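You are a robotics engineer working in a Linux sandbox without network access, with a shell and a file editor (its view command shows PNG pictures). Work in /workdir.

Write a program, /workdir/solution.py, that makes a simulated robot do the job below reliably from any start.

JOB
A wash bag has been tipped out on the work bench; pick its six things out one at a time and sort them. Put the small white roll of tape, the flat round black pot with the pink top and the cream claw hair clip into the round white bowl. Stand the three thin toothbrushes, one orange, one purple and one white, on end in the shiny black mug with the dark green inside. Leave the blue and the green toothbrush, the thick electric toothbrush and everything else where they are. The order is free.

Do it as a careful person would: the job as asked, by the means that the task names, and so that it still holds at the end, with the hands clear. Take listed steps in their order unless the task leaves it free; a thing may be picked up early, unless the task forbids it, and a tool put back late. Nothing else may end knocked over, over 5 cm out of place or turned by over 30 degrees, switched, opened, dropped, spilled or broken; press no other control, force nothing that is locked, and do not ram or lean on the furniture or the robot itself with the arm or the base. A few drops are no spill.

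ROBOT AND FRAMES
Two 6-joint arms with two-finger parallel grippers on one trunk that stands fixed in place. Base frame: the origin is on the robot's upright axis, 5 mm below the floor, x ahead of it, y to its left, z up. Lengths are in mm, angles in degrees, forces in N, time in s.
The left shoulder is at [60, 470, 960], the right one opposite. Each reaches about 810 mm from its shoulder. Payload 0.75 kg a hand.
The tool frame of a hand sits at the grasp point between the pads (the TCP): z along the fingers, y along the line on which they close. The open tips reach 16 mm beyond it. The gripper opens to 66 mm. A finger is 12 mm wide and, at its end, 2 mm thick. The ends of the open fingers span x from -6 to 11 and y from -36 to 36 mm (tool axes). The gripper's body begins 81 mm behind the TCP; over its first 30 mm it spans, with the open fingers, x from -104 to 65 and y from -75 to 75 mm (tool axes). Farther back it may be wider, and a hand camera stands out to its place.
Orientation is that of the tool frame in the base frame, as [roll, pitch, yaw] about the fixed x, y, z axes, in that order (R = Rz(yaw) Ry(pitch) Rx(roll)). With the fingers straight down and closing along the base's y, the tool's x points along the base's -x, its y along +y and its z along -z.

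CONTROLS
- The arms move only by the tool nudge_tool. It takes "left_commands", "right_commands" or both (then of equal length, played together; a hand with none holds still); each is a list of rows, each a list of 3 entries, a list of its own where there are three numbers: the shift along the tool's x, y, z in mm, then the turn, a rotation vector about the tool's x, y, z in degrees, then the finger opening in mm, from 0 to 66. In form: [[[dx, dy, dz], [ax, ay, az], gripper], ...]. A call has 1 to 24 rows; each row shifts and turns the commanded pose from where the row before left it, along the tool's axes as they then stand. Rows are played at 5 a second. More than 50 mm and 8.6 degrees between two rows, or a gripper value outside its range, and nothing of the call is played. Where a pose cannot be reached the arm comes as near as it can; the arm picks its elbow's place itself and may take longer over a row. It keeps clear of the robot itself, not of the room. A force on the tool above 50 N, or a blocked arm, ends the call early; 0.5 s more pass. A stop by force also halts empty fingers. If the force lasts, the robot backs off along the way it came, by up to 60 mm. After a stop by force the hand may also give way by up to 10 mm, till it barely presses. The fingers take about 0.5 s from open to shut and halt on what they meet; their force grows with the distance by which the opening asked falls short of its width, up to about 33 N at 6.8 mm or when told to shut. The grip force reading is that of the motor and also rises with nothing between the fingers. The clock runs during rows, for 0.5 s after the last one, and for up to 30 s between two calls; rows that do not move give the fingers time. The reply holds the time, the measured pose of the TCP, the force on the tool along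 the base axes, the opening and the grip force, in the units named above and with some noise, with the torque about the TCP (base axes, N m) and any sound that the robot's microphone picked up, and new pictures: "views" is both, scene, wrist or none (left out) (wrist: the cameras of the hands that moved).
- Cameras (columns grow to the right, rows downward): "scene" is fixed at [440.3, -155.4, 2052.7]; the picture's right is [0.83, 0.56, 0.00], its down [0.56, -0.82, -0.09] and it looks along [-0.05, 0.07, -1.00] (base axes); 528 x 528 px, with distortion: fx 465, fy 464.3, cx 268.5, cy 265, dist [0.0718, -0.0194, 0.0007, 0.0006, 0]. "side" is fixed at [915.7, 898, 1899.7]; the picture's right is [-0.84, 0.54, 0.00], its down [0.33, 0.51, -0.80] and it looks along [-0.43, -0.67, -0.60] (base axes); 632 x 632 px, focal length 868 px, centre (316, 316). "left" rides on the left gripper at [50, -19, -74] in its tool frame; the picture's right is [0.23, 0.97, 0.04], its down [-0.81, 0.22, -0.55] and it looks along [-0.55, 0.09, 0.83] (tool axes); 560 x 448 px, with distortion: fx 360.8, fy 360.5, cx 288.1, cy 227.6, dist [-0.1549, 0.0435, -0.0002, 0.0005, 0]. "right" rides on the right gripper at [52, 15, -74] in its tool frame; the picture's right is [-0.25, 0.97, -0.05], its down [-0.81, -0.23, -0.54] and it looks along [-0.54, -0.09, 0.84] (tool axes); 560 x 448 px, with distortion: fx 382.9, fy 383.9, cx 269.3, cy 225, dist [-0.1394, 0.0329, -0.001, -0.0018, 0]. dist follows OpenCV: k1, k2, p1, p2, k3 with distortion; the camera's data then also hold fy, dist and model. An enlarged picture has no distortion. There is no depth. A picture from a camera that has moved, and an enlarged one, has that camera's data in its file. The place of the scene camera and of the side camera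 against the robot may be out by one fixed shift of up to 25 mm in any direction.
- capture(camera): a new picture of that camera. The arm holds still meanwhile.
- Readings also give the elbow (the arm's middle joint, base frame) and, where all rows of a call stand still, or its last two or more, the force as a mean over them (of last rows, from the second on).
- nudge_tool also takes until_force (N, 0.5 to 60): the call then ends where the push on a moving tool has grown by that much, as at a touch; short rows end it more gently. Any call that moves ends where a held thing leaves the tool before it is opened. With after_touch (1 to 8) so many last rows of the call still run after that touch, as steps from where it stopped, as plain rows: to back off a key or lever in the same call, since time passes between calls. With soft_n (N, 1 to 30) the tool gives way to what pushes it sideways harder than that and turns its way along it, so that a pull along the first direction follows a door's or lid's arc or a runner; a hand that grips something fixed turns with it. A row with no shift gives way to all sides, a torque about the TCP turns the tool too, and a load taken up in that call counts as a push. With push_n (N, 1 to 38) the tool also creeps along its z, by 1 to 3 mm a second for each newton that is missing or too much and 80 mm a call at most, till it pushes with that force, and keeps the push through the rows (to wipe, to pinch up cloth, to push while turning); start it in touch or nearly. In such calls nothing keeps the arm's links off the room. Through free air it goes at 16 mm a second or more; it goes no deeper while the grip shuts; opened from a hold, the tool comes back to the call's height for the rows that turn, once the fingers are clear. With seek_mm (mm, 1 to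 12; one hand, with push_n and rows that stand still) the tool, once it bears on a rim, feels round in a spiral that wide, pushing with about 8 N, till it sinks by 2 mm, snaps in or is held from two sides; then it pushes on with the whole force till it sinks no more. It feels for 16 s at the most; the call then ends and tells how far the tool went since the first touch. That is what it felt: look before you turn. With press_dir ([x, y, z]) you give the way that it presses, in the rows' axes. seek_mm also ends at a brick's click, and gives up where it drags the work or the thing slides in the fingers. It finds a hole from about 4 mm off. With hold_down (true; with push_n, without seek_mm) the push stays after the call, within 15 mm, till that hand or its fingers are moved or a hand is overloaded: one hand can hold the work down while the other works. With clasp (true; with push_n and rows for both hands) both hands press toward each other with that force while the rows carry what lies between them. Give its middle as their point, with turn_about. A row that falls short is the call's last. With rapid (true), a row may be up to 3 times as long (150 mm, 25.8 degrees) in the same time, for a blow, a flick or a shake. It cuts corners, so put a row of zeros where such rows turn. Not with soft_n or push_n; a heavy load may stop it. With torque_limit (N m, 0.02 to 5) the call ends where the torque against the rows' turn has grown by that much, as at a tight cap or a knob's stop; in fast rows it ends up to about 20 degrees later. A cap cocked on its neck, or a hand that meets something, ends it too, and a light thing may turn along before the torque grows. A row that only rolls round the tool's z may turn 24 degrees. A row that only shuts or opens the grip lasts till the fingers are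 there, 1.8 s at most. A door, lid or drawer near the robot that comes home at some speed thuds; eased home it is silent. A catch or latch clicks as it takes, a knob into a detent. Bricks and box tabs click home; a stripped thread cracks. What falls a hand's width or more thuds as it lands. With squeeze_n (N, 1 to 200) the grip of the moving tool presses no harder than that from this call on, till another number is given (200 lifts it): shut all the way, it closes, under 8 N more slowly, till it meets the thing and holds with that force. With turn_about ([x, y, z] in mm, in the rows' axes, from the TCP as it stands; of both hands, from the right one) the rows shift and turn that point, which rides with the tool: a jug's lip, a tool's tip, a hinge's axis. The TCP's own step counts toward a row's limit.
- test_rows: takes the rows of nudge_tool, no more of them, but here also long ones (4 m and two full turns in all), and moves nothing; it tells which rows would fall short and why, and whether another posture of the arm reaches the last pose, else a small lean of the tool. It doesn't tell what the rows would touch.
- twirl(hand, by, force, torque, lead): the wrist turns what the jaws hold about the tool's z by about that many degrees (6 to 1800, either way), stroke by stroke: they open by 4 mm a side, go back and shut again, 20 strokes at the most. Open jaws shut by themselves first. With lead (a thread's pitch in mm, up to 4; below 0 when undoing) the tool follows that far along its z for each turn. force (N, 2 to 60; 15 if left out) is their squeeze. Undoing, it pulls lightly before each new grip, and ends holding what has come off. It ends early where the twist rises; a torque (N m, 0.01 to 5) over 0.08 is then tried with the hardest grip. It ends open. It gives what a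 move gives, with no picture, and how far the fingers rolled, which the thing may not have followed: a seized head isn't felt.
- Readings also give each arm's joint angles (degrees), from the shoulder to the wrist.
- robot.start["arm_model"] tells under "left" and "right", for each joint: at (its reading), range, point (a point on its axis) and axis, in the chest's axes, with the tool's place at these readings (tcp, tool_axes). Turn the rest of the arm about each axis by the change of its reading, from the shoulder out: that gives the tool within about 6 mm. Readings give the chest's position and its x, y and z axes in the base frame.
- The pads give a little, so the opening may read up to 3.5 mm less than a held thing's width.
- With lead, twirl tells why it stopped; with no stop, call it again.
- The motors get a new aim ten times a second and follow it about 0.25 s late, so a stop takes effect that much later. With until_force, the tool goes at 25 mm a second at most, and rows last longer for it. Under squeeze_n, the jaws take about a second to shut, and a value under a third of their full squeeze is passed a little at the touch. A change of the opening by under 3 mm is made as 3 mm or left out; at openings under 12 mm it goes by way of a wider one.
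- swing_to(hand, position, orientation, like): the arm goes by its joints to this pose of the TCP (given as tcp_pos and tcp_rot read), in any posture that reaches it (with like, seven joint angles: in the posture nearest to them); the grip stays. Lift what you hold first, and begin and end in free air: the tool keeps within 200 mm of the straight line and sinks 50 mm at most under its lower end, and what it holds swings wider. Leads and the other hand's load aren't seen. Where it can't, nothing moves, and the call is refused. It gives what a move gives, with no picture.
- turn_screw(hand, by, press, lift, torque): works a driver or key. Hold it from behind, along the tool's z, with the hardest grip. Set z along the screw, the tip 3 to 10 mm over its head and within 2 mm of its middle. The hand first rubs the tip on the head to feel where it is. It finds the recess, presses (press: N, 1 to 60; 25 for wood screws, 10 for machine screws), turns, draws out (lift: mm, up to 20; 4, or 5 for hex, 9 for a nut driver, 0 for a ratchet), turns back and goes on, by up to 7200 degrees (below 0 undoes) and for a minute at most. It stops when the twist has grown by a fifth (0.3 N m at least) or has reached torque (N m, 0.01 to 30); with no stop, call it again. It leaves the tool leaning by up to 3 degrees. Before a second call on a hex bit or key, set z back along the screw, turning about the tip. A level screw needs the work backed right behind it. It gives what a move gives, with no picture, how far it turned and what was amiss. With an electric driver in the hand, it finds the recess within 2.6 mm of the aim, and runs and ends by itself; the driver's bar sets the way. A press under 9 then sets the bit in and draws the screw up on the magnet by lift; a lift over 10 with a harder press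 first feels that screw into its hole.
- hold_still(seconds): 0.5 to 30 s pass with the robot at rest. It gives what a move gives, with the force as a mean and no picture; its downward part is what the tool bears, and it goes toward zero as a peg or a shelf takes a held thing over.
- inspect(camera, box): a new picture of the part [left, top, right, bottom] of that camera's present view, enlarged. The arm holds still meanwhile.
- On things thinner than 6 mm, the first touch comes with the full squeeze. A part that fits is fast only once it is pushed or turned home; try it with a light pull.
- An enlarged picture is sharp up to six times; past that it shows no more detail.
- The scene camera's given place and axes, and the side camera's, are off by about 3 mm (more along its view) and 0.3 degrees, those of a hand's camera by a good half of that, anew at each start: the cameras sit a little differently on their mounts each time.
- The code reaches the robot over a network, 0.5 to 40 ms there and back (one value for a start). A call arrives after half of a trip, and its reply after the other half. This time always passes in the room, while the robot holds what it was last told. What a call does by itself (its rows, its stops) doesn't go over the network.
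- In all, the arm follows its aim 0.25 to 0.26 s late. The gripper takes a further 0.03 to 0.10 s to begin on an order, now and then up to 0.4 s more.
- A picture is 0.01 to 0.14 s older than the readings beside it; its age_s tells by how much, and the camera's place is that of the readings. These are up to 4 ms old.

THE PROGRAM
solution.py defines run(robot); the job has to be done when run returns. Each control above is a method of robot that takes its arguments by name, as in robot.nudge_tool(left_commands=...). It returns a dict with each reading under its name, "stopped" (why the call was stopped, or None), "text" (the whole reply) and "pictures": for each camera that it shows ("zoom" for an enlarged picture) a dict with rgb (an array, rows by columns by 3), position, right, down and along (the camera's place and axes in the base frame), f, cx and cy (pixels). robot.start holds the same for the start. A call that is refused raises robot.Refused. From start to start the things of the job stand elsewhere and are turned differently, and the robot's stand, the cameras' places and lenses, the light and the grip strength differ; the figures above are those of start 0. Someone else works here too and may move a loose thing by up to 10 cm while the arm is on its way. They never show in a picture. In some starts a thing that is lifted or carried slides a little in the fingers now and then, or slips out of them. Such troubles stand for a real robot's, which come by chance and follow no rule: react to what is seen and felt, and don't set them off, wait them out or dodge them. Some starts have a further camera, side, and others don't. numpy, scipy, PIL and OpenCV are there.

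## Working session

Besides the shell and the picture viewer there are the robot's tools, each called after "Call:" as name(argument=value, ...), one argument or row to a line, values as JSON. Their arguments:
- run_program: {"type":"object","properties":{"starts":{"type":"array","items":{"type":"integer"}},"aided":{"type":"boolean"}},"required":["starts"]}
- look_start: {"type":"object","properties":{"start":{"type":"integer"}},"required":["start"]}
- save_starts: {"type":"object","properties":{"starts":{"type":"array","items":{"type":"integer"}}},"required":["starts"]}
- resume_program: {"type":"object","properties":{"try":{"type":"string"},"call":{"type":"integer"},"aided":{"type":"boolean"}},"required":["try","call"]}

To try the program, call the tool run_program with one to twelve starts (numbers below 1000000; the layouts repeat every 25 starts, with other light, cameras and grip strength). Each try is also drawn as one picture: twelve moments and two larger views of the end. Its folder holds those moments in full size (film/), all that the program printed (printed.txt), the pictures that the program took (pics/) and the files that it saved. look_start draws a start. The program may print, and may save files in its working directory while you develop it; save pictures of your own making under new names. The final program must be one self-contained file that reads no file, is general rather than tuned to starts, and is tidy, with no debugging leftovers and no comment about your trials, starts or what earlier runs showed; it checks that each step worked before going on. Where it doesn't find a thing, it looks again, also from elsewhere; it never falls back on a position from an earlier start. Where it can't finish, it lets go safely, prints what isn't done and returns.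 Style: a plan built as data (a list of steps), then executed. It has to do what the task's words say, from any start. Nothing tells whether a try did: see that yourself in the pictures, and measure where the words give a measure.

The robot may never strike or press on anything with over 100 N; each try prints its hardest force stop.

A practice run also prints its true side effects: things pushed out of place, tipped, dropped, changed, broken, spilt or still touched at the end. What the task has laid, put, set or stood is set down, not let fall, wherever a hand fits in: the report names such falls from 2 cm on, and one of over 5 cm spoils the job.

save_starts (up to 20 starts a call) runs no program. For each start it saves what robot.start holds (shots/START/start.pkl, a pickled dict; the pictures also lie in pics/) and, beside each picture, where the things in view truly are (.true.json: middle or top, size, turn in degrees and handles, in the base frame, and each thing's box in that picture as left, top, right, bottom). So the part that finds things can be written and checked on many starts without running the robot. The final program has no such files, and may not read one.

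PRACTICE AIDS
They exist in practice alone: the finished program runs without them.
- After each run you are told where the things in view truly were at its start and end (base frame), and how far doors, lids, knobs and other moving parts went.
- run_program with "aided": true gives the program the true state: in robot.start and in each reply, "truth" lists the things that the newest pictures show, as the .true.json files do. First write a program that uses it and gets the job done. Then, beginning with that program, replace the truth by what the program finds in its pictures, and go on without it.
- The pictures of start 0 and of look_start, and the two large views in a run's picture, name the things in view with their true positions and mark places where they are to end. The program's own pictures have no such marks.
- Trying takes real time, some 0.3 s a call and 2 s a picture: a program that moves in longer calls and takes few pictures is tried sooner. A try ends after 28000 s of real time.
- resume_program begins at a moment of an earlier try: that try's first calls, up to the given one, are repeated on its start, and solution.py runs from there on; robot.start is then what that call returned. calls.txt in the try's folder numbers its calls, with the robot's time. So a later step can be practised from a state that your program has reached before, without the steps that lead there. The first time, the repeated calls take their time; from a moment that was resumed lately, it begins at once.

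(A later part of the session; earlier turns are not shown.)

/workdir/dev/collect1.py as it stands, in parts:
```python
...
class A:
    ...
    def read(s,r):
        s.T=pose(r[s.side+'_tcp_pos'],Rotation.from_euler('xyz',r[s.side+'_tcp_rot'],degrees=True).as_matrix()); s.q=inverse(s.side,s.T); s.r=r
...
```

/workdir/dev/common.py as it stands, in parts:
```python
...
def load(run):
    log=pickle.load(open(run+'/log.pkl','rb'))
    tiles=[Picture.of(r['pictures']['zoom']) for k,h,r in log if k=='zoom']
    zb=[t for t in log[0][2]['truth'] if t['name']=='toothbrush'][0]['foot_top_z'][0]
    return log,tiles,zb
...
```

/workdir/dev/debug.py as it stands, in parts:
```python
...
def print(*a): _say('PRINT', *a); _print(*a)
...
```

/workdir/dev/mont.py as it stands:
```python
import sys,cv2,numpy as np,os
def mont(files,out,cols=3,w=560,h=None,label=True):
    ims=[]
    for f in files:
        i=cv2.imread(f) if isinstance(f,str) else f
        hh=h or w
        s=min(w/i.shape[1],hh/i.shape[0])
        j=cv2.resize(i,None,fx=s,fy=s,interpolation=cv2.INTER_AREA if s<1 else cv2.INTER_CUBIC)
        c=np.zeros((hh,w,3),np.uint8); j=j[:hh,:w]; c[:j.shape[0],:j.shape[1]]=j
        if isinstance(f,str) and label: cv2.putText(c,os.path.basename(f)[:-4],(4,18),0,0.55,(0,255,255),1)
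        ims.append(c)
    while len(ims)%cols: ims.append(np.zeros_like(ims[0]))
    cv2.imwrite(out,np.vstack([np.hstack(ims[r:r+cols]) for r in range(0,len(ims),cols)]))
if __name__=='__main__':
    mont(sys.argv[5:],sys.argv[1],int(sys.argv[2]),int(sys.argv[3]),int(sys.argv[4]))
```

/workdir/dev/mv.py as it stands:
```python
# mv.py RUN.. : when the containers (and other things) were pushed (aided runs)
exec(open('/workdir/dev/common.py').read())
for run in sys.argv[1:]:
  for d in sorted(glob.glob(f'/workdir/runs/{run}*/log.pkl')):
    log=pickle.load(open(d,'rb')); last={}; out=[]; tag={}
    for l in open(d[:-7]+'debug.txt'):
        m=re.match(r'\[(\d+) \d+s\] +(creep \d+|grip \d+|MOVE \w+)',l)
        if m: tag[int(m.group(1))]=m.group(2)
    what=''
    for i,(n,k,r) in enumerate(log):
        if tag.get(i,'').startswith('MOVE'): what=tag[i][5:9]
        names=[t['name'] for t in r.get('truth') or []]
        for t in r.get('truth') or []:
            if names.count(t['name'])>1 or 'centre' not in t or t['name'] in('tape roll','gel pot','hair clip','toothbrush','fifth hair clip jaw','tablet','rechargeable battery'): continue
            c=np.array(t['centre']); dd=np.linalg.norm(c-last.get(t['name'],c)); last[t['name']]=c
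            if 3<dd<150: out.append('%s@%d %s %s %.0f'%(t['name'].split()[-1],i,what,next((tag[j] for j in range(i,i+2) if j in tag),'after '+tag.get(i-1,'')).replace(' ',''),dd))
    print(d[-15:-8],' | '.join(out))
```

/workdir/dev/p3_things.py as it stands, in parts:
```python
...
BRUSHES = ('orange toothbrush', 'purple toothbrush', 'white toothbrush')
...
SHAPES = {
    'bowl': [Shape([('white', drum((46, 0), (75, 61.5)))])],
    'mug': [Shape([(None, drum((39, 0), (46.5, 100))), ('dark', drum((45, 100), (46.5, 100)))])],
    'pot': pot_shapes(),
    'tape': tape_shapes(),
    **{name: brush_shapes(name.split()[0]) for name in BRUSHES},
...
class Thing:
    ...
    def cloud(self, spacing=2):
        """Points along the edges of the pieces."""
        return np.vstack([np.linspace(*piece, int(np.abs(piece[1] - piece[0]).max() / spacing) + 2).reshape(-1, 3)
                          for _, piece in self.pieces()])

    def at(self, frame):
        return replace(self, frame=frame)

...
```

Call:
run_program(
  starts=[9,10,12,16,20,21,0,3],
  aided=true,
)

```text
start 9: the program ran to its end; ended at 329 s after 256 calls; force stops 0; side effects: none; picture: runs/012_start9/film.png
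truly, at the start (base frame, mm): tape roll middle [494.0, -82.0, 921.0], turned 97.0 degrees; washing bowl middle [398.0, 143.0, 939.0], turned 148.0 degrees; gel pot middle [368.0, -44.0, 915.0], turned 11.0 degrees; hair clip middle [339.0, -123.0, 927.0], turned 162.0 degrees; toothbrush middle [518.0, -109.0, 913.0], turned 83.0 degrees; tooth mug middle [420.0, -441.0, 957.0], turned 44.0 degrees; toothbrush middle [482.0, -120.0, 913.0], turned 89.0 degrees; toothbrush middle [444.0, -132.0, 913.0], turned 97.0 degrees; fifth hair clip jaw middle [346.0, -108.0, 926.0], turned to -0.0 degrees (shut 0.0, open 45.0); cleaning cloth middle [433.0, 490.0, 908.0], its own corners [[530.0, 419.0, 908.0], [504.0, 581.0, 908.0], [341.0, 558.0, 908.0], [367.0, 396.0, 908.0]], 100% lying open; folded glasses middle [482.0, 675.0, 926.0], turned -101.0 degrees; pill crusher lever middle [623.0, -385.0, 1005.0], turned to -75.0 degrees (shut -75.0, open 0.0); battery tester slider middle [631.0, -174.0, 935.0], slid to -0.0 (shut 0.0, open 15.0)
truly, at the end (base frame, mm): tape roll middle [368.0, 141.0, 918.0], turned -25.0 degrees; washing bowl middle [394.0, 143.0, 939.0], turned 148.0 degrees; gel pot middle [399.0, 165.0, 929.0], turned 151.0 degrees; hair clip middle [376.0, 115.0, 946.0], turned 101.0 degrees; toothbrush middle [429.0, -418.0, 992.0], turned 97.0 degrees; tooth mug middle [420.0, -440.0, 957.0], turned 44.0 degrees; toothbrush middle [386.0, -447.0, 999.0], turned 175.0 degrees; toothbrush middle [419.0, -419.0, 988.0], turned 101.0 degrees; cleaning cloth middle [433.0, 490.0, 908.0], its own corners [[530.0, 419.0, 908.0], [504.0, 581.0, 908.0], [341.0, 558.0, 908.0], [367.0, 396.0, 908.0]], 100% lying open; folded glasses middle [482.0,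 675.0, 926.0], turned -101.0 degrees; second monday morning lid middle [358.0, -850.0, 926.0], turned to -0.0 degrees (shut 0.0, open 115.0); second tuesday morning lid middle [359.0, -878.0, 926.0], turned to -0.0 degrees (shut 0.0, open 115.0); pill crusher lever middle [623.0, -385.0, 1005.0], turned to -75.0 degrees (shut -75.0, open 0.0); tablet middle [613.0, -613.0, 912.0], turned -125.0 degrees
truly, parts that move: fifth hair clip jaw turns from 0 (shut) to 45 (open) degrees: -0 at the start, -0 to 2.9 on the way, -0 at the end; pill crusher lever turns from -75 (shut) to 0 (open) degrees: -75 at the start, -75 to -75 on the way, -75 at the end; battery tester slider slides from 0 (shut) to 15 (open) mm: -0 at the start, -0 to -0 on the way, -0 at the end; second monday morning lid turns from 0 (shut) to 115 (open) degrees: -0 at the start, -0 to -0 on the way, -0 at the end; second tuesday morning lid turns from 0 (shut) to 115 (open) degrees: -0 at the start, -0 to -0 on the way, -0 at the end

start 10: the program ran to its end; ended at 411 s after 321 calls; force stops 0; side effects: none; picture: runs/012_start10/film.png
truly, at the start (base frame, mm): tape roll middle [469.0, 118.0, 933.0], turned 94.0 degrees; washing bowl middle [412.0, 343.0, 947.0], turned -64.0 degrees; gel pot middle [394.0, 27.0, 925.0], turned 124.0 degrees; hair clip middle [378.0, -64.0, 935.0], turned 102.0 degrees; toothbrush middle [553.0, 117.0, 923.0], turned 103.0 degrees; tooth mug middle [501.0, -201.0, 968.0], turned -144.0 degrees; toothbrush middle [493.0, 85.0, 923.0], turned 93.0 degrees; toothbrush middle [455.0, 85.0, 923.0], turned 93.0 degrees; second monday morning lid middle [439.0, -646.0, 937.0], turned to -0.0 degrees (shut 0.0, open 115.0);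 fifth hair clip jaw middle [392.0, -63.0, 935.0], turned to -0.0 degrees (shut 0.0, open 45.0); morning pill organiser middle [455.0, -731.0, 926.0], turned -81.0 degrees; tablet middle [662.0, -403.0, 922.0], turned -85.0 degrees; tablet middle [659.0, -370.0, 922.0], turned -85.0 degrees; tablet middle [656.0, -337.0, 922.0], turned -85.0 degrees
truly, at the end (base frame, mm): tape roll middle [411.0, 348.0, 928.0], turned 93.0 degrees; washing bowl middle [412.0, 345.0, 947.0], turned -65.0 degrees; gel pot middle [414.0, 371.0, 946.0], turned -95.0 degrees; hair clip middle [405.0, 316.0, 954.0], turned -20.0 degrees; toothbrush middle [520.0, -215.0, 1004.0], turned -4.0 degrees; tooth mug middle [501.0, -200.0, 968.0], turned -144.0 degrees; toothbrush middle [500.0, -175.0, 1005.0], turned 98.0 degrees; toothbrush middle [523.0, -189.0, 1003.0], turned 62.0 degrees; cleaning cloth middle [373.0, 702.0, 918.0], its own corners [[477.0, 642.0, 918.0], [434.0, 801.0, 918.0], [273.0, 761.0, 918.0], [316.0, 601.0, 919.0]], 100% lying open; second monday morning lid middle [439.0, -646.0, 937.0], turned to -0.0 degrees (shut 0.0, open 115.0); second tuesday morning lid middle [443.0, -674.0, 937.0], turned to -0.0 degrees (shut 0.0, open 115.0); second wednesday morning lid middle [447.0, -703.0, 937.0], turned to -0.0 degrees (shut 0.0, open 115.0); second thursday morning lid middle [452.0, -731.0, 937.0], turned to -0.0 degrees (shut 0.0, open 115.0); morning pill organiser middle [455.0, -731.0, 926.0], turned -81.0 degrees; fifth hair clip jaw middle [397.0, 309.0, 944.0], turned to -0.0 degrees (shut 0.0, open 45.0); second friday morning lid middle [456.0, -759.0, 937.0], turned to -0.0 degrees (shut 0.0, open 115.0)
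truly, parts that move: second monday morning lid turns from 0 (shut) to 115 (open) degrees: -0 at the start, -0 to -0 on the way, -0 at the end; fifth hair clip jaw turns from 0 (shut) to 45 (open) degrees: -0 at the start, -0 to -0 on the way, -0 at the end; battery tester slider slides from 0 (shut) to 15 (open) mm: -0 at the start, -0 to -0 on the way, -0 at the end; dental drawer slides from 0 (shut) to 348 (open) mm: 0 at the start, 0 to 0 on the way, 0 at the end; pill crusher lever turns from -75 (shut) to 0 (open) degrees: -75 at the start, -75 to -75 on the way, -75 at the end; second tuesday morning lid turns from 0 (shut) to 115 (open) degrees: -0 at the start, -0 to -0 on the way, -0 at the end; second wednesday morning lid turns from 0 (shut) to 115 (open) degrees: -0 at the start, -0 to -0 on the way, -0 at the end; tablet drawer slides from 0 (shut) to 348 (open) mm: 0 at the start, 0 to 0 on the way, 0 at the end

start 12: the program ran to its end; ended at 423 s after 291 calls; force stops 0; side effects: none; picture: runs/012_start12/film.png
truly, at the start (base frame, mm): tape roll middle [496.0, 53.0, 920.0], turned 96.0 degrees; washing bowl middle [434.0, 267.0, 937.0], turned 83.0 degrees; gel pot middle [418.0, 63.0, 912.0], turned -179.0 degrees; hair clip middle [414.0, -42.0, 924.0], turned 77.0 degrees; toothbrush middle [529.0, 32.0, 910.0], turned 97.0 degrees; tooth mug middle [537.0, -179.0, 955.0], turned 89.0 degrees; toothbrush middle [496.0, 29.0, 910.0], turned 96.0 degrees; toothbrush middle [458.0, 36.0, 910.0], turned 94.0 degrees; second monday morning lid middle [461.0, -712.0, 924.0], turned to -0.0 degrees (shut 0.0, open 115.0); fifth hair clip jaw middle [430.0, -48.0, 924.0], turned to -0.0 degrees (shut 0.0,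 open 45.0); second tuesday morning lid middle [466.0, -740.0, 924.0], turned to -0.0 degrees (shut 0.0, open 115.0); second wednesday morning lid middle [471.0, -768.0, 924.0], turned to -0.0 degrees (shut 0.0, open 115.0); rechargeable battery middle [611.0, 205.0, 914.0], turned -84.0 degrees; second thursday morning lid middle [476.0, -796.0, 924.0], turned to -0.0 degrees (shut 0.0, open 115.0); rechargeable battery middle [640.0, 208.0, 914.0], turned -84.0 degrees; morning pill organiser middle [479.0, -795.0, 912.0], turned -80.0 degrees
truly, at the end (base frame, mm): tape roll middle [440.0, 293.0, 915.0], turned -143.0 degrees; washing bowl middle [439.0, 267.0, 937.0], turned 82.0 degrees; gel pot middle [440.0, 244.0, 925.0], turned 87.0 degrees; hair clip middle [441.0, 286.0, 946.0], turned -179.0 degrees; toothbrush middle [555.0, -201.0, 993.0], turned 2.0 degrees; tooth mug middle [535.0, -181.0, 955.0], turned 89.0 degrees; toothbrush middle [545.0, -160.0, 989.0], turned 39.0 degrees; toothbrush middle [564.0, -177.0, 991.0], turned 50.0 degrees; cleaning cloth middle [360.0, 635.0, 905.0], its own corners [[466.0, 577.0, 905.0], [419.0, 736.0, 905.0], [259.0, 691.0, 905.0], [306.0, 533.0, 906.0]], 100% lying open; second monday morning lid middle [461.0, -712.0, 924.0], turned to -0.0 degrees (shut 0.0, open 115.0); second tuesday morning lid middle [466.0, -740.0, 924.0], turned to -0.0 degrees (shut 0.0, open 115.0); second wednesday morning lid middle [471.0, -768.0, 924.0], turned to -0.0 degrees (shut 0.0, open 115.0); fifth hair clip jaw middle [443.0, 302.0, 946.0], turned to -0.0 degrees (shut 0.0, open 45.0); second thursday morning lid middle [476.0, -796.0, 924.0], turned to -0.0 degrees (shut 0.0, open 115.0); water jug middle [602.0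, 598.0, 968.0], turned 137.0 degrees; morning pill organiser middle [479.0, -795.0, 912.0], turned -80.0 degrees
truly, parts that move: second monday morning lid turns from 0 (shut) to 115 (open) degrees: -0 at the start, -0 to -0 on the way, -0 at the end; fifth hair clip jaw turns from 0 (shut) to 45 (open) degrees: -0 at the start, -0 to -0 on the way, -0 at the end; second tuesday morning lid turns from 0 (shut) to 115 (open) degrees: -0 at the start, -0 to -0 on the way, -0 at the end; second wednesday morning lid turns from 0 (shut) to 115 (open) degrees: -0 at the start, -0 to -0 on the way, -0 at the end; second thursday morning lid turns from 0 (shut) to 115 (open) degrees: -0 at the start, -0 to -0 on the way, -0 at the end; second friday morning lid turns from 0 (shut) to 115 (open) degrees: -0 at the start, -0 to -0 on the way, -0 at the end; pill crusher lever turns from -75 (shut) to 0 (open) degrees: -75 at the start, -75 to -75 on the way, -75 at the end; battery tester slider slides from 0 (shut) to 15 (open) mm: -0 at the start, -0 to -0 on the way, -0 at the end

start 16: the program ran to its end; ended at 395 s after 289 calls; force stops 0; side effects: none; picture: runs/012_start16/film.png
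truly, at the start (base frame, mm): tape roll middle [497.0, -105.0, 926.0], turned 88.0 degrees; washing bowl middle [492.0, 242.0, 940.0], turned -169.0 degrees; gel pot middle [380.0, -18.0, 917.0], turned -24.0 degrees; hair clip middle [388.0, -178.0, 929.0], turned 163.0 degrees; toothbrush middle [553.0, -136.0, 916.0], turned 91.0 degrees; tooth mug middle [442.0, -387.0, 960.0], turned 137.0 degrees; toothbrush middle [510.0, -122.0, 916.0], turned 87.0 degrees; toothbrush middle [476.0, -119.0, 916.0], turned 87.0 degrees; fifth hair clip jaw middle [394.0, -164.0, 928.0], turned to -0.0 degrees (shut 0.0, open 45.0); cleaning cloth middle [476.0, 479.0, 911.0], its own corners [[571.0, 406.0, 911.0], [548.0, 569.0, 911.0], [385.0, 549.0, 911.0], [408.0, 386.0, 912.0]], 100% lying open; folded glasses middle [529.0, 663.0, 930.0], turned -102.0 degrees; water jug middle [676.0, 475.0, 971.0], turned 124.0 degrees; battery tester slider middle [647.0, -214.0, 938.0], slid to -0.0 (shut 0.0, open 15.0)
truly, at the end (base frame, mm): tape roll middle [516.0, 232.0, 921.0], turned 129.0 degrees; washing bowl middle [492.0, 236.0, 940.0], turned -166.0 degrees; gel pot middle [472.0, 229.0, 930.0], turned -78.0 degrees; hair clip middle [498.0, 260.0, 948.0], turned 113.0 degrees; toothbrush middle [465.0, -377.0, 997.0], turned -21.0 degrees; tooth mug middle [440.0, -388.0, 960.0], turned 137.0 degrees; toothbrush middle [459.0, -393.0, 994.0], turned -18.0 degrees; toothbrush middle [416.0, -395.0, 993.0], turned 161.0 degrees; cleaning cloth middle [476.0, 479.0, 911.0], its own corners [[571.0, 406.0, 911.0], [548.0, 569.0, 911.0], [385.0, 549.0, 911.0], [408.0, 386.0, 912.0]], 100% lying open; folded glasses middle [529.0, 663.0, 930.0], turned -102.0 degrees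; second monday morning lid middle [372.0, -860.0, 929.0], turned to -0.0 degrees (shut 0.0, open 115.0); tablet middle [572.0, -645.0, 915.0], turned -111.0 degrees; tablet middle [585.0, -613.0, 915.0], turned -111.0 degrees; second tuesday morning lid middle [373.0, -887.0, 929.0], turned to -0.0 degrees (shut 0.0, open 115.0); tablet middle [597.0, -582.0, 915.0], turned -111.0 degrees; tablet dish middle [601.0, -620.0, 914.0], turned -111.0 degrees
truly, parts that move: fifth hair clip jaw turns from 0 (shut) to 45 (open) degrees: -0 at the start, -0 to 39 on the way, -0 at the end; battery tester slider slides from 0 (shut) to 15 (open) mm: -0 at the start, -0 to -0 on the way, -0 at the end; pill crusher lever turns from -75 (shut) to 0 (open) degrees: -75 at the start, -75 to -75 on the way, -75 at the end; dental drawer slides from 0 (shut) to 345 (open) mm: 0 at the start, 0 to 0 on the way, 0 at the end; battery drawer slides from 0 (shut) to 345 (open) mm: 0 at the start, 0 to 0 on the way, 0 at the end; tablet drawer slides from 0 (shut) to 345 (open) mm: 0 at the start, 0 to 0 on the way, 0 at the end; second monday morning lid turns from 0 (shut) to 115 (open) degrees: -0 at the start, -0 to -0 on the way, -0 at the end; second tuesday morning lid turns from 0 (shut) to 115 (open) degrees: -0 at the start, -0 to -0 on the way, -0 at the end

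start 20: the program ran to its end; ended at 335 s after 237 calls; force stops 0; side effects: none; picture: runs/012_start20/film.png
truly, at the start (base frame, mm): tape roll middle [400.0, -121.0, 834.0], turned 85.0 degrees; washing bowl middle [421.0, 53.0, 850.0], turned -7.0 degrees; gel pot middle [354.0, -88.0, 830.0], turned 86.0 degrees; hair clip middle [324.0, -206.0, 840.0], turned 152.0 degrees; toothbrush middle [463.0, -149.0, 829.0], turned 81.0 degrees; tooth mug middle [456.0, -361.0, 870.0], turned 67.0 degrees; toothbrush middle [504.0, -167.0, 829.0], turned 84.0 degrees; toothbrush middle [424.0, -152.0, 829.0], turned 86.0 degrees; cleaning cloth middle [415.0, 406.0, 824.0], its own corners [[501.0, 338.0, 824.0], [483.0, 488.0, 824.0], [333.0, 472.0, 824.0], [352.0, 322.0, 825.0]], 100% lying open; folded glasses middle [466.0, 575.0, 841.0], turned -103.0 degrees; pill crusher lever middle [598.0, -395.0, 914.0], turned to -75.0 degrees (shut -75.0, open 0.0); saline bottle cap middle [633.0, -313.0, 923.0], turned -116.0 degrees; fifth hair clip jaw middle [332.0, -195.0, 840.0], turned to -0.0 degrees (shut 0.0, open 45.0); water jug middle [583.0, 321.0, 879.0], turned 112.0 degrees; pill crusher middle [574.0, -422.0, 842.0], turned -42.0 degrees; scarf ring middle [602.0, 521.0, 829.0], turned 87.0 degrees
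truly, at the end (base frame, mm): tape roll middle [406.0, 69.0, 833.0], turned 143.0 degrees; washing bowl middle [420.0, 54.0, 850.0], turned -7.0 degrees; gel pot middle [429.0, 36.0, 842.0], turned 25.0 degrees; hair clip middle [426.0, 82.0, 857.0], turned -172.0 degrees; toothbrush middle [437.0, -376.0, 905.0], turned -97.0 degrees; tooth mug middle [456.0, -361.0, 870.0], turned 67.0 degrees; toothbrush middle [464.0, -380.0, 901.0], turned -89.0 degrees; toothbrush middle [446.0, -380.0, 898.0], turned -95.0 degrees; folded glasses middle [466.0, 575.0, 841.0], turned -103.0 degrees; cleaning cloth middle [415.0, 406.0, 824.0], its own corners [[501.0, 338.0, 824.0], [483.0, 488.0, 824.0], [333.0, 472.0, 824.0], [352.0, 322.0, 825.0]], 100% lying open; second monday morning lid middle [305.0, -819.0, 842.0], turned to -0.0 degrees (shut 0.0, open 115.0); tablet middle [503.0, -574.0, 828.0], turned -84.0 degrees; tablet middle [506.0, -604.0, 828.0], turned -84.0 degrees; tablet middle [509.0, -634.0, 828.0], turned -84.0 degrees; second tuesday morning lid middle [306.0, -846.0, 842.0], turned to -0.0 degrees (shut 0.0, open 115.0); tablet dish middle [522.0, -602.0, 827.0], turned -84.0 degrees
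truly, parts that move: pill crusher lever turns from -75 (shut) to 0 (open) degrees: -75 at the start, -75 to -75 on the way, -75 at the end; fifth hair clip jaw turns from 0 (shut) to 45 (open) degrees: -0 at the start, -0 to 26.7 on the way, -0 at the end; battery tester slider slides from 0 (shut) to 13 (open) mm: -0 at the start, -0 to -0 on the way, -0 at the end; dental drawer slides from 0 (shut) to 317 (open) mm: 0 at the start, 0 to 0 on the way, 0 at the end; tablet drawer slides from 0 (shut) to 317 (open) mm: 0 at the start, 0 to 0 on the way, 0 at the end; nebuliser power switch turns from -11 (shut) to 11 (open) degrees: -11 at the start, -11 to -11 on the way, -11 at the end; second monday morning lid turns from 0 (shut) to 115 (open) degrees: -0 at the start, -0 to -0 on the way, -0 at the end; second tuesday morning lid turns from 0 (shut) to 115 (open) degrees: -0 at the start, -0 to -0 on the way, -0 at the end
the mug is no longer where it was

start 21: the program ran to its end; ended at 372 s after 244 calls; force stops 0; side effects: none; picture: runs/012_start21/film.png
truly, at the start (base frame, mm): tape roll middle [466.0, -36.0, 912.0], turned 92.0 degrees; washing bowl middle [383.0, 155.0, 927.0], turned -82.0 degrees; gel pot middle [333.0, -34.0, 904.0], turned 19.0 degrees; hair clip middle [366.0, -210.0, 915.0], turned 146.0 degrees; toothbrush middle [513.0, -64.0, 902.0], turned 88.0 degrees; tooth mug middle [521.0, -298.0, 946.0], turned 80.0 degrees; toothbrush middle [479.0, -52.0, 902.0], turned 88.0 degrees; toothbrush middle [443.0, -66.0, 902.0], turned 94.0 degrees; fifth hair clip jaw middle [377.0, -199.0, 915.0], turned to -0.0 degrees (shut 0.0, open 45.0); cleaning cloth middle [403.0, 538.0, 897.0], its own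 corners [[502.0, 474.0, 897.0], [469.0, 632.0, 897.0], [310.0, 602.0, 897.0], [343.0, 443.0, 898.0]], 100% lying open; comb middle [575.0, 339.0, 896.0], turned -116.0 degrees; water jug middle [653.0, 559.0, 957.0], turned 85.0 degrees; scarf ring middle [596.0, 671.0, 902.0], turned 92.0 degrees; saline bottle cap middle [690.0, -240.0, 1003.0], turned -56.0 degrees; battery drawer middle [473.0, 572.0, 757.0], slid to 0.0 (shut 0.0, open 340.0)
truly, at the end (base frame, mm): tape roll middle [364.0, 178.0, 907.0], turned -59.0 degrees; washing bowl middle [381.0, 160.0, 927.0], turned -83.0 degrees; gel pot middle [398.0, 147.0, 916.0], turned 41.0 degrees; hair clip middle [403.0, 134.0, 945.0], turned 37.0 degrees; toothbrush middle [506.0, -276.0, 982.0], turned 84.0 degrees; tooth mug middle [521.0, -297.0, 946.0], turned 80.0 degrees; toothbrush middle [520.0, -275.0, 977.0], turned 82.0 degrees; toothbrush middle [533.0, -278.0, 977.0], turned 79.0 degrees; cleaning cloth middle [403.0, 538.0, 897.0], its own corners [[502.0, 474.0, 897.0], [469.0, 632.0, 897.0], [310.0, 602.0, 897.0], [343.0, 443.0, 898.0]], 100% lying open; second monday morning lid middle [393.0, -782.0, 916.0], turned to -0.0 degrees (shut 0.0, open 115.0); second tuesday morning lid middle [396.0, -811.0, 916.0], turned to -0.0 degrees (shut 0.0, open 115.0); second wednesday morning lid middle [398.0, -839.0, 916.0], turned to -0.0 degrees (shut 0.0, open 115.0); second thursday morning lid middle [401.0, -868.0, 916.0], turned to -0.0 degrees (shut 0.0, open 115.0); tablet middle [579.0, -510.0, 901.0], turned -79.0 degrees; tablet middle [585.0, -540.0, 901.0], turned -79.0 degrees; tablet middle [591.0, -571.0, 901.0], turned -79.0 degrees
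truly, parts that move: fifth hair clip jaw turns from 0 (shut) to 45 (open) degrees: -0 at the start, -0 to -0 on the way, -0 at the end; battery drawer slides from 0 (shut) to 340 (open) mm: 0 at the start, 0 to 0 on the way, 0 at the end; second monday morning lid turns from 0 (shut) to 115 (open) degrees: -0 at the start, -0 to -0 on the way, -0 at the end; second tuesday morning lid turns from 0 (shut) to 115 (open) degrees: -0 at the start, -0 to -0 on the way, -0 at the end; second wednesday morning lid turns from 0 (shut) to 115 (open) degrees: -0 at the start, -0 to -0 on the way, -0 at the end; second thursday morning lid turns from 0 (shut) to 115 (open) degrees: -0 at the start, -0 to -0 on the way, -0 at the end; battery tester slider slides from 0 (shut) to 14 (open) mm: -0 at the start, -0 to -0 on the way, -0 at the end; pill crusher lever turns from -75 (shut) to 0 (open) degrees: -75 at the start, -75 to -75 on the way, -75 at the end

start 0: the program ran to its end; ended at 452 s after 346 calls; force stops 0; side effects: none; picture: runs/012_start0/film.png
truly, at the start (base frame, mm): tape roll middle [516.0, -63.0, 925.0], turned 78.0 degrees; washing bowl middle [537.0, 234.0, 941.0], turned -5.0 degrees; gel pot middle [418.0, -39.0, 920.0], turned 81.0 degrees; hair clip middle [477.0, -240.0, 930.0], turned 162.0 degrees; toothbrush middle [566.0, -97.0, 919.0], turned 82.0 degrees; tooth mug middle [502.0, -413.0, 964.0], turned -167.0 degrees; toothbrush middle [595.0, -116.0, 919.0], turned -95.0 degrees; toothbrush middle [486.0, -77.0, 919.0], turned 84.0 degrees; cleaning cloth middle [521.0, 527.0, 914.0], its own corners [[613.0, 449.0, 914.0], [599.0, 614.0, 914.0], [434.0, 603.0, 914.0], [448.0, 438.0, 915.0]], 100%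 lying open; fifth hair clip jaw middle [483.0, -228.0, 930.0], turned to -0.0 degrees (shut 0.0, open 45.0); saline bottle cap middle [649.0, -193.0, 1014.0], turned -41.0 degrees; folded glasses middle [584.0, 710.0, 933.0], turned -105.0 degrees; saline bottle middle [649.0, -193.0, 965.0], turned -41.0 degrees
truly, at the end (base frame, mm): tape roll middle [525.0, 214.0, 924.0], turned 55.0 degrees; washing bowl middle [543.0, 224.0, 941.0], turned -5.0 degrees; gel pot middle [563.0, 231.0, 933.0], turned 99.0 degrees; hair clip middle [522.0, 235.0, 952.0], turned -121.0 degrees; toothbrush middle [524.0, -394.0, 1006.0], turned 5.0 degrees; tooth mug middle [501.0, -412.0, 964.0], turned -167.0 degrees; toothbrush middle [502.0, -436.0, 999.0], turned -56.0 degrees; toothbrush middle [525.0, -419.0, 999.0], turned 18.0 degrees; second monday morning lid middle [345.0, -813.0, 933.0], turned to -0.0 degrees (shut 0.0, open 115.0); cleaning cloth middle [521.0, 527.0, 914.0], its own corners [[613.0, 449.0, 914.0], [599.0, 614.0, 914.0], [434.0, 603.0, 914.0], [448.0, 438.0, 915.0]], 100% lying open; second tuesday morning lid middle [344.0, -841.0, 933.0], turned to -0.0 degrees (shut 0.0, open 115.0); second wednesday morning lid middle [343.0, -869.0, 933.0], turned to -0.0 degrees (shut 0.0, open 115.0); second thursday morning lid middle [343.0, -897.0, 933.0], turned to -0.0 degrees (shut 0.0, open 115.0); folded glasses middle [584.0, 710.0, 933.0], turned -105.0 degrees; morning pill organiser middle [346.0, -897.0, 921.0], turned -91.0 degrees; second friday morning lid middle [342.0, -925.0, 933.0], turned to -0.0 degrees (shut 0.0, open 115.0)
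truly, parts that move: fifth hair clip jaw turns from 0 (shut) to 45 (open) degrees: -0 at the start, -0 to 2.9 on the way, -0 at the end; second monday morning lid turns from 0 (shut) to 115 (open) degrees: -0 at the start, -0 to -0 on the way, -0 at the end; second tuesday morning lid turns from 0 (shut) to 115 (open) degrees: -0 at the start, -0 to -0 on the way, -0 at the end; second wednesday morning lid turns from 0 (shut) to 115 (open) degrees: -0 at the start, -0 to -0 on the way, -0 at the end; second thursday morning lid turns from 0 (shut) to 115 (open) degrees: -0 at the start, -0 to -0 on the way, -0 at the end; second friday morning lid turns from 0 (shut) to 115 (open) degrees: -0 at the start, -0 to -0 on the way, -0 at the end; pill crusher lever turns from -75 (shut) to 0 (open) degrees: -75 at the start, -75 to -75 on the way, -75 at the end; battery tester slider slides from 0 (shut) to 15 (open) mm: -0 at the start, -0 to -0 on the way, -0 at the end

start 3: the program ran to its end; ended at 372 s after 301 calls; force stops 0; side effects: none; picture: runs/012_start3/film.png
truly, at the start (base frame, mm): tape roll middle [495.0, -125.0, 909.0], turned 73.0 degrees; washing bowl middle [507.0, 187.0, 928.0], turned 87.0 degrees; gel pot middle [377.0, -69.0, 905.0], turned 162.0 degrees; hair clip middle [382.0, -295.0, 916.0], turned 91.0 degrees; toothbrush middle [552.0, -282.0, 903.0], turned 92.0 degrees; tooth mug middle [475.0, -427.0, 947.0], turned -29.0 degrees; toothbrush middle [518.0, -162.0, 903.0], turned 84.0 degrees; toothbrush middle [470.0, -157.0, 903.0], turned 82.0 degrees; fifth hair clip jaw middle [398.0, -297.0, 916.0], turned to -0.0 degrees (shut 0.0, open 45.0); cleaning cloth middle [483.0, 448.0, 898.0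], its own corners [[576.0, 375.0, 898.0], [556.0, 536.0, 898.0], [395.0, 519.0, 898.0], [415.0, 358.0, 899.0]], 100% lying open; folded glasses middle [538.0, 629.0, 916.0], turned -103.0 degrees; saline bottle cap middle [691.0, -262.0, 995.0], turned -146.0 degrees; battery tester slider middle [636.0, -170.0, 925.0], slid to -0.0 (shut 0.0, open 14.0); pill crusher lever middle [674.0, -423.0, 995.0], turned to -75.0 degrees (shut -75.0, open 0.0); battery tester middle [630.0, -130.0, 911.0], turned -107.0 degrees
truly, at the end (base frame, mm): tape roll middle [490.0, 190.0, 908.0], turned 129.0 degrees; washing bowl middle [516.0, 189.0, 928.0], turned 87.0 degrees; gel pot middle [538.0, 187.0, 917.0], turned -110.0 degrees; hair clip middle [484.0, 189.0, 937.0], turned 81.0 degrees; toothbrush middle [461.0, -445.0, 981.0], turned -99.0 degrees; tooth mug middle [475.0, -427.0, 947.0], turned -29.0 degrees; toothbrush middle [472.0, -448.0, 977.0], turned -92.0 degrees; toothbrush middle [488.0, -448.0, 979.0], turned -92.0 degrees; cleaning cloth middle [483.0, 448.0, 898.0], its own corners [[576.0, 375.0, 898.0], [556.0, 536.0, 898.0], [395.0, 519.0, 898.0], [415.0, 358.0, 899.0]], 100% lying open; folded glasses middle [538.0, 629.0, 916.0], turned -103.0 degrees; second monday morning lid middle [364.0, -872.0, 916.0], turned to -0.0 degrees (shut 0.0, open 115.0); tablet middle [589.0, -663.0, 902.0], turned -109.0 degrees; tablet middle [600.0, -631.0, 902.0], turned -109.0 degrees; tablet middle [611.0, -598.0, 902.0], turned -109.0 degrees
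truly, parts that move: fifth hair clip jaw turns from 0 (shut) to 45 (open) degrees: -0 at the start, -0 to -0 on the way, -0 at the end; battery tester slider slides from 0 (shut) to 14 (open) mm: -0 at the start, -0 to -0 on the way, -0 at the end; pill crusher lever turns from -75 (shut) to 0 (open) degrees: -75 at the start, -75 to -75 on the way, -75 at the end; second monday morning lid turns from 0 (shut) to 115 (open) degrees: -0 at the start, -0 to -0 on the way, -0 at the end; nebuliser power switch turns from -11 (shut) to 11 (open) degrees: -11 at the start, -11 to -11 on the way, -11 at the end; second tuesday morning lid turns from 0 (shut) to 115 (open) degrees: -0 at the start, -0 to -0 on the way, -0 at the end
```

```bash
cd /workdir && export OMP_NUM_THREADS=1; python3 dev/an.py 012 | sed 's/ t-\?[0-9] / /g; s/\(H\[[^]]*\]\)\(.*\) \1/\1\2/'; python3 dev/mv.py 012; tail -qn1 runs/012*/debug.txt
```

```text
== /012_start0 sightings ['3', '3']
26 tape r R 6.6 x0 o60 s4/.98/0.93 g44.8 H[-2,2,-1] 
57 tape l F 2.2 x0 o59 s1/.97/0.93 g43.4 H[-1,-1,-2] s1/.91/1.17 new2380 
88 pot l F 3.6 x0 o65 s1/.98/0.93 g51.4 H[2,-0,-1] s1/.89/1.21 new5840 
124 clip r R 6.5 x0 o55 s2/.80/0.92 g23.1 H[-1,0,-1] 
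154 clip l F 3.3 x0 o55 s1/.86/0.92 c4[-2,0,-9] g23.4 H[8,2,-3] s0/.94/1.09 c0[-0,-1,-4] new2569 
186 oran r R 3.4 x21 o26 s1/.94/0.89 c4[-3,-1,-9] g11.5 H[1,-3,-0] 
218 oran r F 0.2 x21 o26 s1/.93/0.75 g11.5 H[-4,0,-1] s1/.94/0.75 new3587 
249 purp r F 8.9 x50 o15 s1/.96/0.59 g7.0 H[-2,1,-2] s1/.87/0.93 new4821 
283 whit r R 5.6 x5 o26 s0/.95/0.40 g12.9 H[-0,-0,-1] c10[1,-1,-14] 
312 whit r F 0.9 x21 o25 s1/.94/0.67 g11.5 H[-1,-0,-1] s1/.86/0.70 new1686 
== 012_start10 sightings ['3', '3']
28 tape l F 1.8 x0 o58 s3/.83/0.74 g43.5 H[-1,-1,-1] s1/.70/0.54 new2718 
60 pot l F 2.5 x0 o66 s1/.96/0.50 g54.5 H[1,-3,-2] s0/.81/0.84 new5851 
92 clip l F 3.0 x0 o57 s3/.92/0.93 g25.8 H[4,7,-3] s1/.86/0.86 new3434 
124 oran l R 4.3 x33 o23 rej s2/.95/0.45 g10.4 H[-1,2,1] 
154 oran r F 0.2 x21 o26 s1/.91/0.58 g11.6 H[-4,0,-0] s1/.91/0.93 new2379 
189 purp l R 4.3 x21 o26 s1/.96/0.55 g11.6 H[0,-1,2] 
219 purp r F 0.8 x21 o26 s1/.96/0.59 g11.6 H[0,-2,-4] s0/.88/0.93 new4463 
255 whit l R 9.6 x21 o26 rej s2/.97/0.57 g11.6 H[-0,-0,1] 
285 whit r F 6.1 x21 o26 s1/.98/0.41 g11.6 H[-2,-0,-0] s0/.88/0.93 new5158 
== 012_start12 sightings ['3', '3']
24 tape l F 1.3 x0 o58 s2/.80/0.63 g43.0 H[2,-5,-0] rej s0/.80/0.80 new2439 
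55 pot l F 1.9 x0 o66 rej s2/.90/0.93 g60.5 H[-0,-2,2] s0/.86/0.99 c0[-2,3,-6] new7174 
90 clip l F 3.7 x0 o59 s1/.84/0.91 g29.0 H[7,-10,0] s1/.79/1.25 new3656 
120 oran l R 4.4 x5 o26 s0/.96/0.50 g12.1 H[-0,3,-1] 
146 oran r F 0.2 x21 o25 s0/.97/0.75 g11.7 H[-3,-1,-3] s1/.96/0.84 new3901 
176 purp l R 5.0 x21 o25 s1/.97/0.32 g11.7 H[-1,-1,-0] 
203 purp r F 0.9 x21 o25 s1/.95/0.74 g11.7 H[-3,-1,-2] s1/.91/0.90 new2329 
235 whit l R 9.9 x21 o25 s0/.99/0.29 g11.7 H[-1,-1,-1] 
260 whit r F 6.0 x21 o25 s2/.97/0.76 g11.7 H[-4,0,-2] s1/.89/0.93 new4620 
== 012_start16 sightings ['3', '3']
24 tape r R 6.2 x0 o57 s2/.75/0.93 g41.6 H[1,0,-2] new0 
52 tape l F 1.8 x0 o57 s3/.84/0.93 g41.6 H[-3,3,-1] s0/.91/0.89 new2704 
82 pot l F 2.5 x0 o66 s1/.98/0.62 c4[-0,1,-7] g55.6 H[-1,-0,-2] s0/.76/0.87 new5474 
112 clip r R 6.2 x0 o57 s0/.72/0.73 g28.0 H[-3,4,-8] c0[0,-0,-6] 
140 clip l F 2.9 x0 o57 s2/.71/0.36 g21.6 H[-4,-1,-7] s0/.72/1.05 c0[-2,1,-7] new5506 
171 oran r F 6.2 x32 o23 s1/.93/0.28 g9.6 H[1,-1,-6] s0/.93/0.93 new4478 
204 purp r F 3.8 x33 o23 s1/.93/0.22 g10.0 H[-2,6,-4] s0/.96/0.27 new4058 
234 whit r R 7.5 x20 o25 s2/.96/0.72 g11.6 H[0,1,-0] c10[-1,0,-14] 
259 whit r F 2.3 x32 o23 s2/.92/0.39 g9.6 H[-3,5,-5] s1/.77/0.09 new4155 
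== 012_start20 sightings ['3', '3']
24 tape r F 4.5 x0 o55 s3/.91/0.93 g39.4 H[0,-5,-2] t11 s1/.86/0.83 t11 new1907 
51 pot l F 3.6 x0 o64 s2/.98/0.93 g49.5 H[-1,-1,-0] s1/.85/1.04 new5088 
83 clip r F 3.2 x0 o55 s1/.92/0.93 g23.0 H[9,-2,-3] t14 s1/.70/0.62 t14 new1889 
113 oran r F 0.5 x19 o24 s1/.91/0.47 g10.5 H[-1,1,-1] s1/.93/0.64 new2637 
144 purp r F 2.2 x19 o25 rej s1/.96/0.47 g10.9 H[-3,2,-1] s1/.65/0.42 PRINT the mug is no longer where it was g10.9 H[-0,1,1] 
177 purp r F 0.8 x19 o25 s1/.96/0.60 g10.5 H[-4,3,-2] s0/.00/0.00 new2105 
206 whit r F 1.7 x19 o24 s1/.97/0.47 g10.5 H[0,5,-2] s1/.50/0.20 new1632 
== 012_start21 sightings ['3', '3']
22 tape l F 3.6 x0 o57 s2/.95/0.93 g42.9 H[-2,2,-0] s1/.89/0.80 new2370 
50 pot l F 2.5 x0 o66 s2/.86/0.93 g57.4 H[-2,-2,1] s1/.70/0.85 new6820 
78 clip r F 4.8 x0 o59 s3/.71/0.45 g26.1 H[-4,9,-2] rej s0/.94/1.18 new3686 
107 oran r F 2.8 x21 o25 s1/.92/0.35 c4[-0,-1,-8] g11.9 H[-2,-0,-4] s2/.96/0.93 new3412 
137 purp r R 5.4 x5 o26 s1/.95/0.72 g11.6 H[-0,3,1] 
162 purp r F 1.5 x20 o25 s0/.96/0.75 g11.6 H[-1,-4,-3] s3/.89/0.93 new2220 
190 whit r R 5.5 x5 o26 s1/.97/0.37 g11.9 H[-0,1,0] 
216 whit r F 1.5 x20 o25 s0/.96/0.63 g11.6 H[-1,-3,-4] s3/.86/0.93 new903 
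== /012_start3 sightings ['3', '3']
28 tape r R 6.4 x0 o56 s3/.98/0.93 g40.2 H[-1,1,0] c0[-2,-2,-8] new0 
62 tape l F 1.8 x0 o56 s2/.98/0.93 c4[0,1,-9] g40.5 H[-1,0,-1] s1/.86/1.07 new1873 
100 pot l F 3.3 x0 o66 s2/.97/0.93 g57.2 H[2,-1,0] s1/.82/1.11 new6810 
135 clip r R 6.8 x0 o59 s3/.83/0.80 g25.7 H[-1,1,0] 
164 clip l F 3.2 x0 o58 s2/.91/0.91 g26.2 H[-1,-2,-7] s1/.91/1.19 new2884 
197 oran r F 1.3 x21 o25 s1/.91/0.55 g11.3 H[2,2,-1] s1/.98/0.40 new4477 
233 purp r F 3.5 x33 o23 s1/.88/0.34 g10.8 H[1,1,-2] s0/.90/0.93 new2538 
267 whit r F 2.0 x33 o23 s1/.98/0.38 g9.7 H[1,3,-4] s0/.87/0.93 new3594 
== /012_start9 sightings ['3', '3']
27 tape l F 6.0 x0 o59 s2/.52/0.60 g45.2 H[0,1,-2] s1/.80/1.00 new2827 
61 pot l F 2.9 x0 o66 s0/.93/0.93 g59.2 H[1,-3,-2] s0/.83/1.01 new7212 
95 clip r F 4.5 x0 o59 s1/.74/0.76 g27.2 H[-6,6,-1] s0/.78/1.10 new3755 
128 oran r F 0.9 x33 o23 s1/.96/0.74 g10.0 H[-2,-1,-4] s1/.92/0.93 new2681 
161 purp r F 3.7 x33 o23 s0/.88/0.35 g11.0 H[-1,-0,-7] s1/.93/0.93 new1834 
195 whit r R 5.2 x5 o26 s0/.97/0.78 g12.0 H[0,-0,-1] c10[1,-1,-18] 
223 whit r F 1.9 x21 o25 s1/.94/0.50 g11.6 H[-2,-2,-6] s1/.88/0.93 c0[-1,-1,-3] new1832 
_start0 bowl@74 tape creep0 5 | bowl@172 clip creep0 4
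start10 
start12 bowl@45 tape grip58 4 | bowl@76 pot aftercreep10 3
start16 bowl@157 clip aftercreep10 3 | mug@277 whit creep0 5
start20 
start21 bowl@42 tape grip57 7
_start3 bowl@118 pot creep0 6
_start9 
[346 451s] cpu 83 rss 445
[321 411s] cpu 88 rss 447
[291 423s] cpu 83 rss 428
[289 394s] cpu 79 rss 434
[237 335s] cpu 70 rss 425
[244 372s] cpu 74 rss 412
[301 371s] cpu 73 rss 443
[256 329s] cpu 75 rss 433
```

```bash
cd /workdir && export OMP_NUM_THREADS=1; cat > dev/t23.py <<'EOF'
# in-hand: truth direction of the held brush against the expected one, opening change during carry
exec(open('/workdir/dev/common.py').read())
def mk(d): return Thing(d[0],SHAPES[d[0]][d[1]],d[2],d[3])
for pat in sys.argv[1:]:
  for d in sorted(glob.glob(f'/workdir/runs/{pat}*/log.pkl')):
    log=pickle.load(open(d,'rb')); out=[]
    for i,(n,k,r) in enumerate(log):
        st=r.get('state')
        if st and st['load'] and not log[i-1][2].get('state'):
            o=r[st['side']+'_opening']; th=mk(st['load'][0]); fr=st['tool']@np.linalg.inv(st['load'][1])
            if 'squeeze_n' in log[i-1][1]: o0=o; continue
            if log[i-1][0]=='inspect': continue
            s=''
            if abs(o-o0)>0.5: s+='do%.1f'%(o-o0)
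            T=[t for t in r.get('truth') or [] if t['name']=='toothbrush']
            if th.name in BRUSHES and T:
                t=min(T,key=lambda t:np.linalg.norm(t['centre']-fr[:3,3])); c=th.at(fr).cloud()
                e=np.ptp(t['foot_top_z'])-np.ptp(c[:,2])
                if abs(e)>6: s+='dh%.0f'%e
            if s: out.append('%d%s:%s'%(i,th.name[:2],s))
    print(d[-19:-8],*out)
EOF
python3 dev/t23.py 009 010 012; grep -n -i -B3 -A3 'slip\|STOPPED' runs/008_start5/debug.txt | cut -c1-200 | head -40
```

```text
009_start14 128or:dh6 158pu:dh7 189wh:dh7
009_start18
/009_start5 258wh:dh7
/009_start7 154cl:do-1.3 184cl:do-6.3 220or:do-0.6
010_start11
010_start12 133or:dh13
010_start15 128or:dh9 183pu:dh10
010_start16 120cl:do-10.4 168or:dh11 222pu:dh8
010_start17 90cl:do-3.0
010_start19 188pu:do-0.7
010_start20 102cl:do-14.4
010_start21 167or:do-0.7 201pu:do-0.7dh8
010_start22 223wh:do-0.7
010_start23
/010_start9 101or:dh8
/012_start0 135cl:do-0.7
012_start10
012_start12 188pu:dh8
012_start16 123cl:do-13.6 151cl:do-5.2 215pu:dh6 270wh:dh6
012_start20 94cl:do-6.6
012_start21 149pu:dh7
/012_start3
/012_start9 106cl:do-0.6 173pu:do-0.8
69-[201 134s]   creep 4 miss [ 0.1  0.4 -4.9] turn [0.3 0.3 0.6]
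70-[203 136s]   creep 0 miss [ 0.1  0.2 -1.5] turn [0.7 0.1 0.2]
71-[204 137s]   grip 0 -> 13.2
72:[205 139s] STOPPED stopped in row 6 (right hand): the held thing left the tool; the commanded pose is now the measured one
73-[206 141s]   grip 26 -> 25.9
74:[206 141s] PRINT the right arm stopped: stopped in row 6 (right hand): the held thing left the tool; the commanded pose is now the measured one
75-[215 146s] view 0.5s mug[527,-225,0]/9 pot[391,149,0]/-1 tape[474,110,0]/0 oran*[554,-205,103]/38 purp[540,69,0]/71 whit[582,96,0]/-100 clip[426,-25,0]/121
76-[215 146s] MOVE purple toothbrush right relay cost 9.6 1.2s grasp [-27.6   0.   18.1] [0.71, 0.0, -0.71] q [ 41.  51.  46.  31.  46. -44.] [  -7.   29.   88.   37.   95. -136.] goal [ 440. -380.  9
77-[217 154s] sight right 0.70 [ 0.2  1.7 -1.6  0.3  0.   0.2]
--
80-[219 156s]   creep 4 miss [ 0.1 -1.4 -2.8] turn [-0.5  0.   0.4]
81-[222 158s]   creep 0 miss [ 0.3  0.1 -1.4] turn [ 0.1 -0.2 -0.2]
82-[223 159s]   grip 0 -> 8.4
83:[224 161s] STOPPED stopped in row 6 (right hand): the held thing left the tool; the commanded pose is now the measured one
84-[225 162s]   grip 26 -> 25.9
85:[225 162s] PRINT the right arm stopped: stopped in row 6 (right hand): the held thing left the tool; the commanded pose is now the measured one
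86-[234 167s] view 0.6s mug[527,-225,0]/9 pot[391,149,0]/-1 tape[474,110,0]/0 oran*[554,-205,103]/38 purp[534,53,0]/72 whit[583,97,0]/-100 clip[426,-25,0]/121
87-[234 167s] MOVE purple toothbrush right relay cost 9.0 1.3s grasp [-27.8   0.   18.1] [0.71, 0.0, -0.71] q [ 40.  48.  53.  35.  45. -50.] [  -8.   28.   88.   37.   95. -136.] goal [ 440. -380.  9
88-[236 175s] sight right 0.68 [ 0.2  1.7 -1.1  0.1  0.1  0.3]
```

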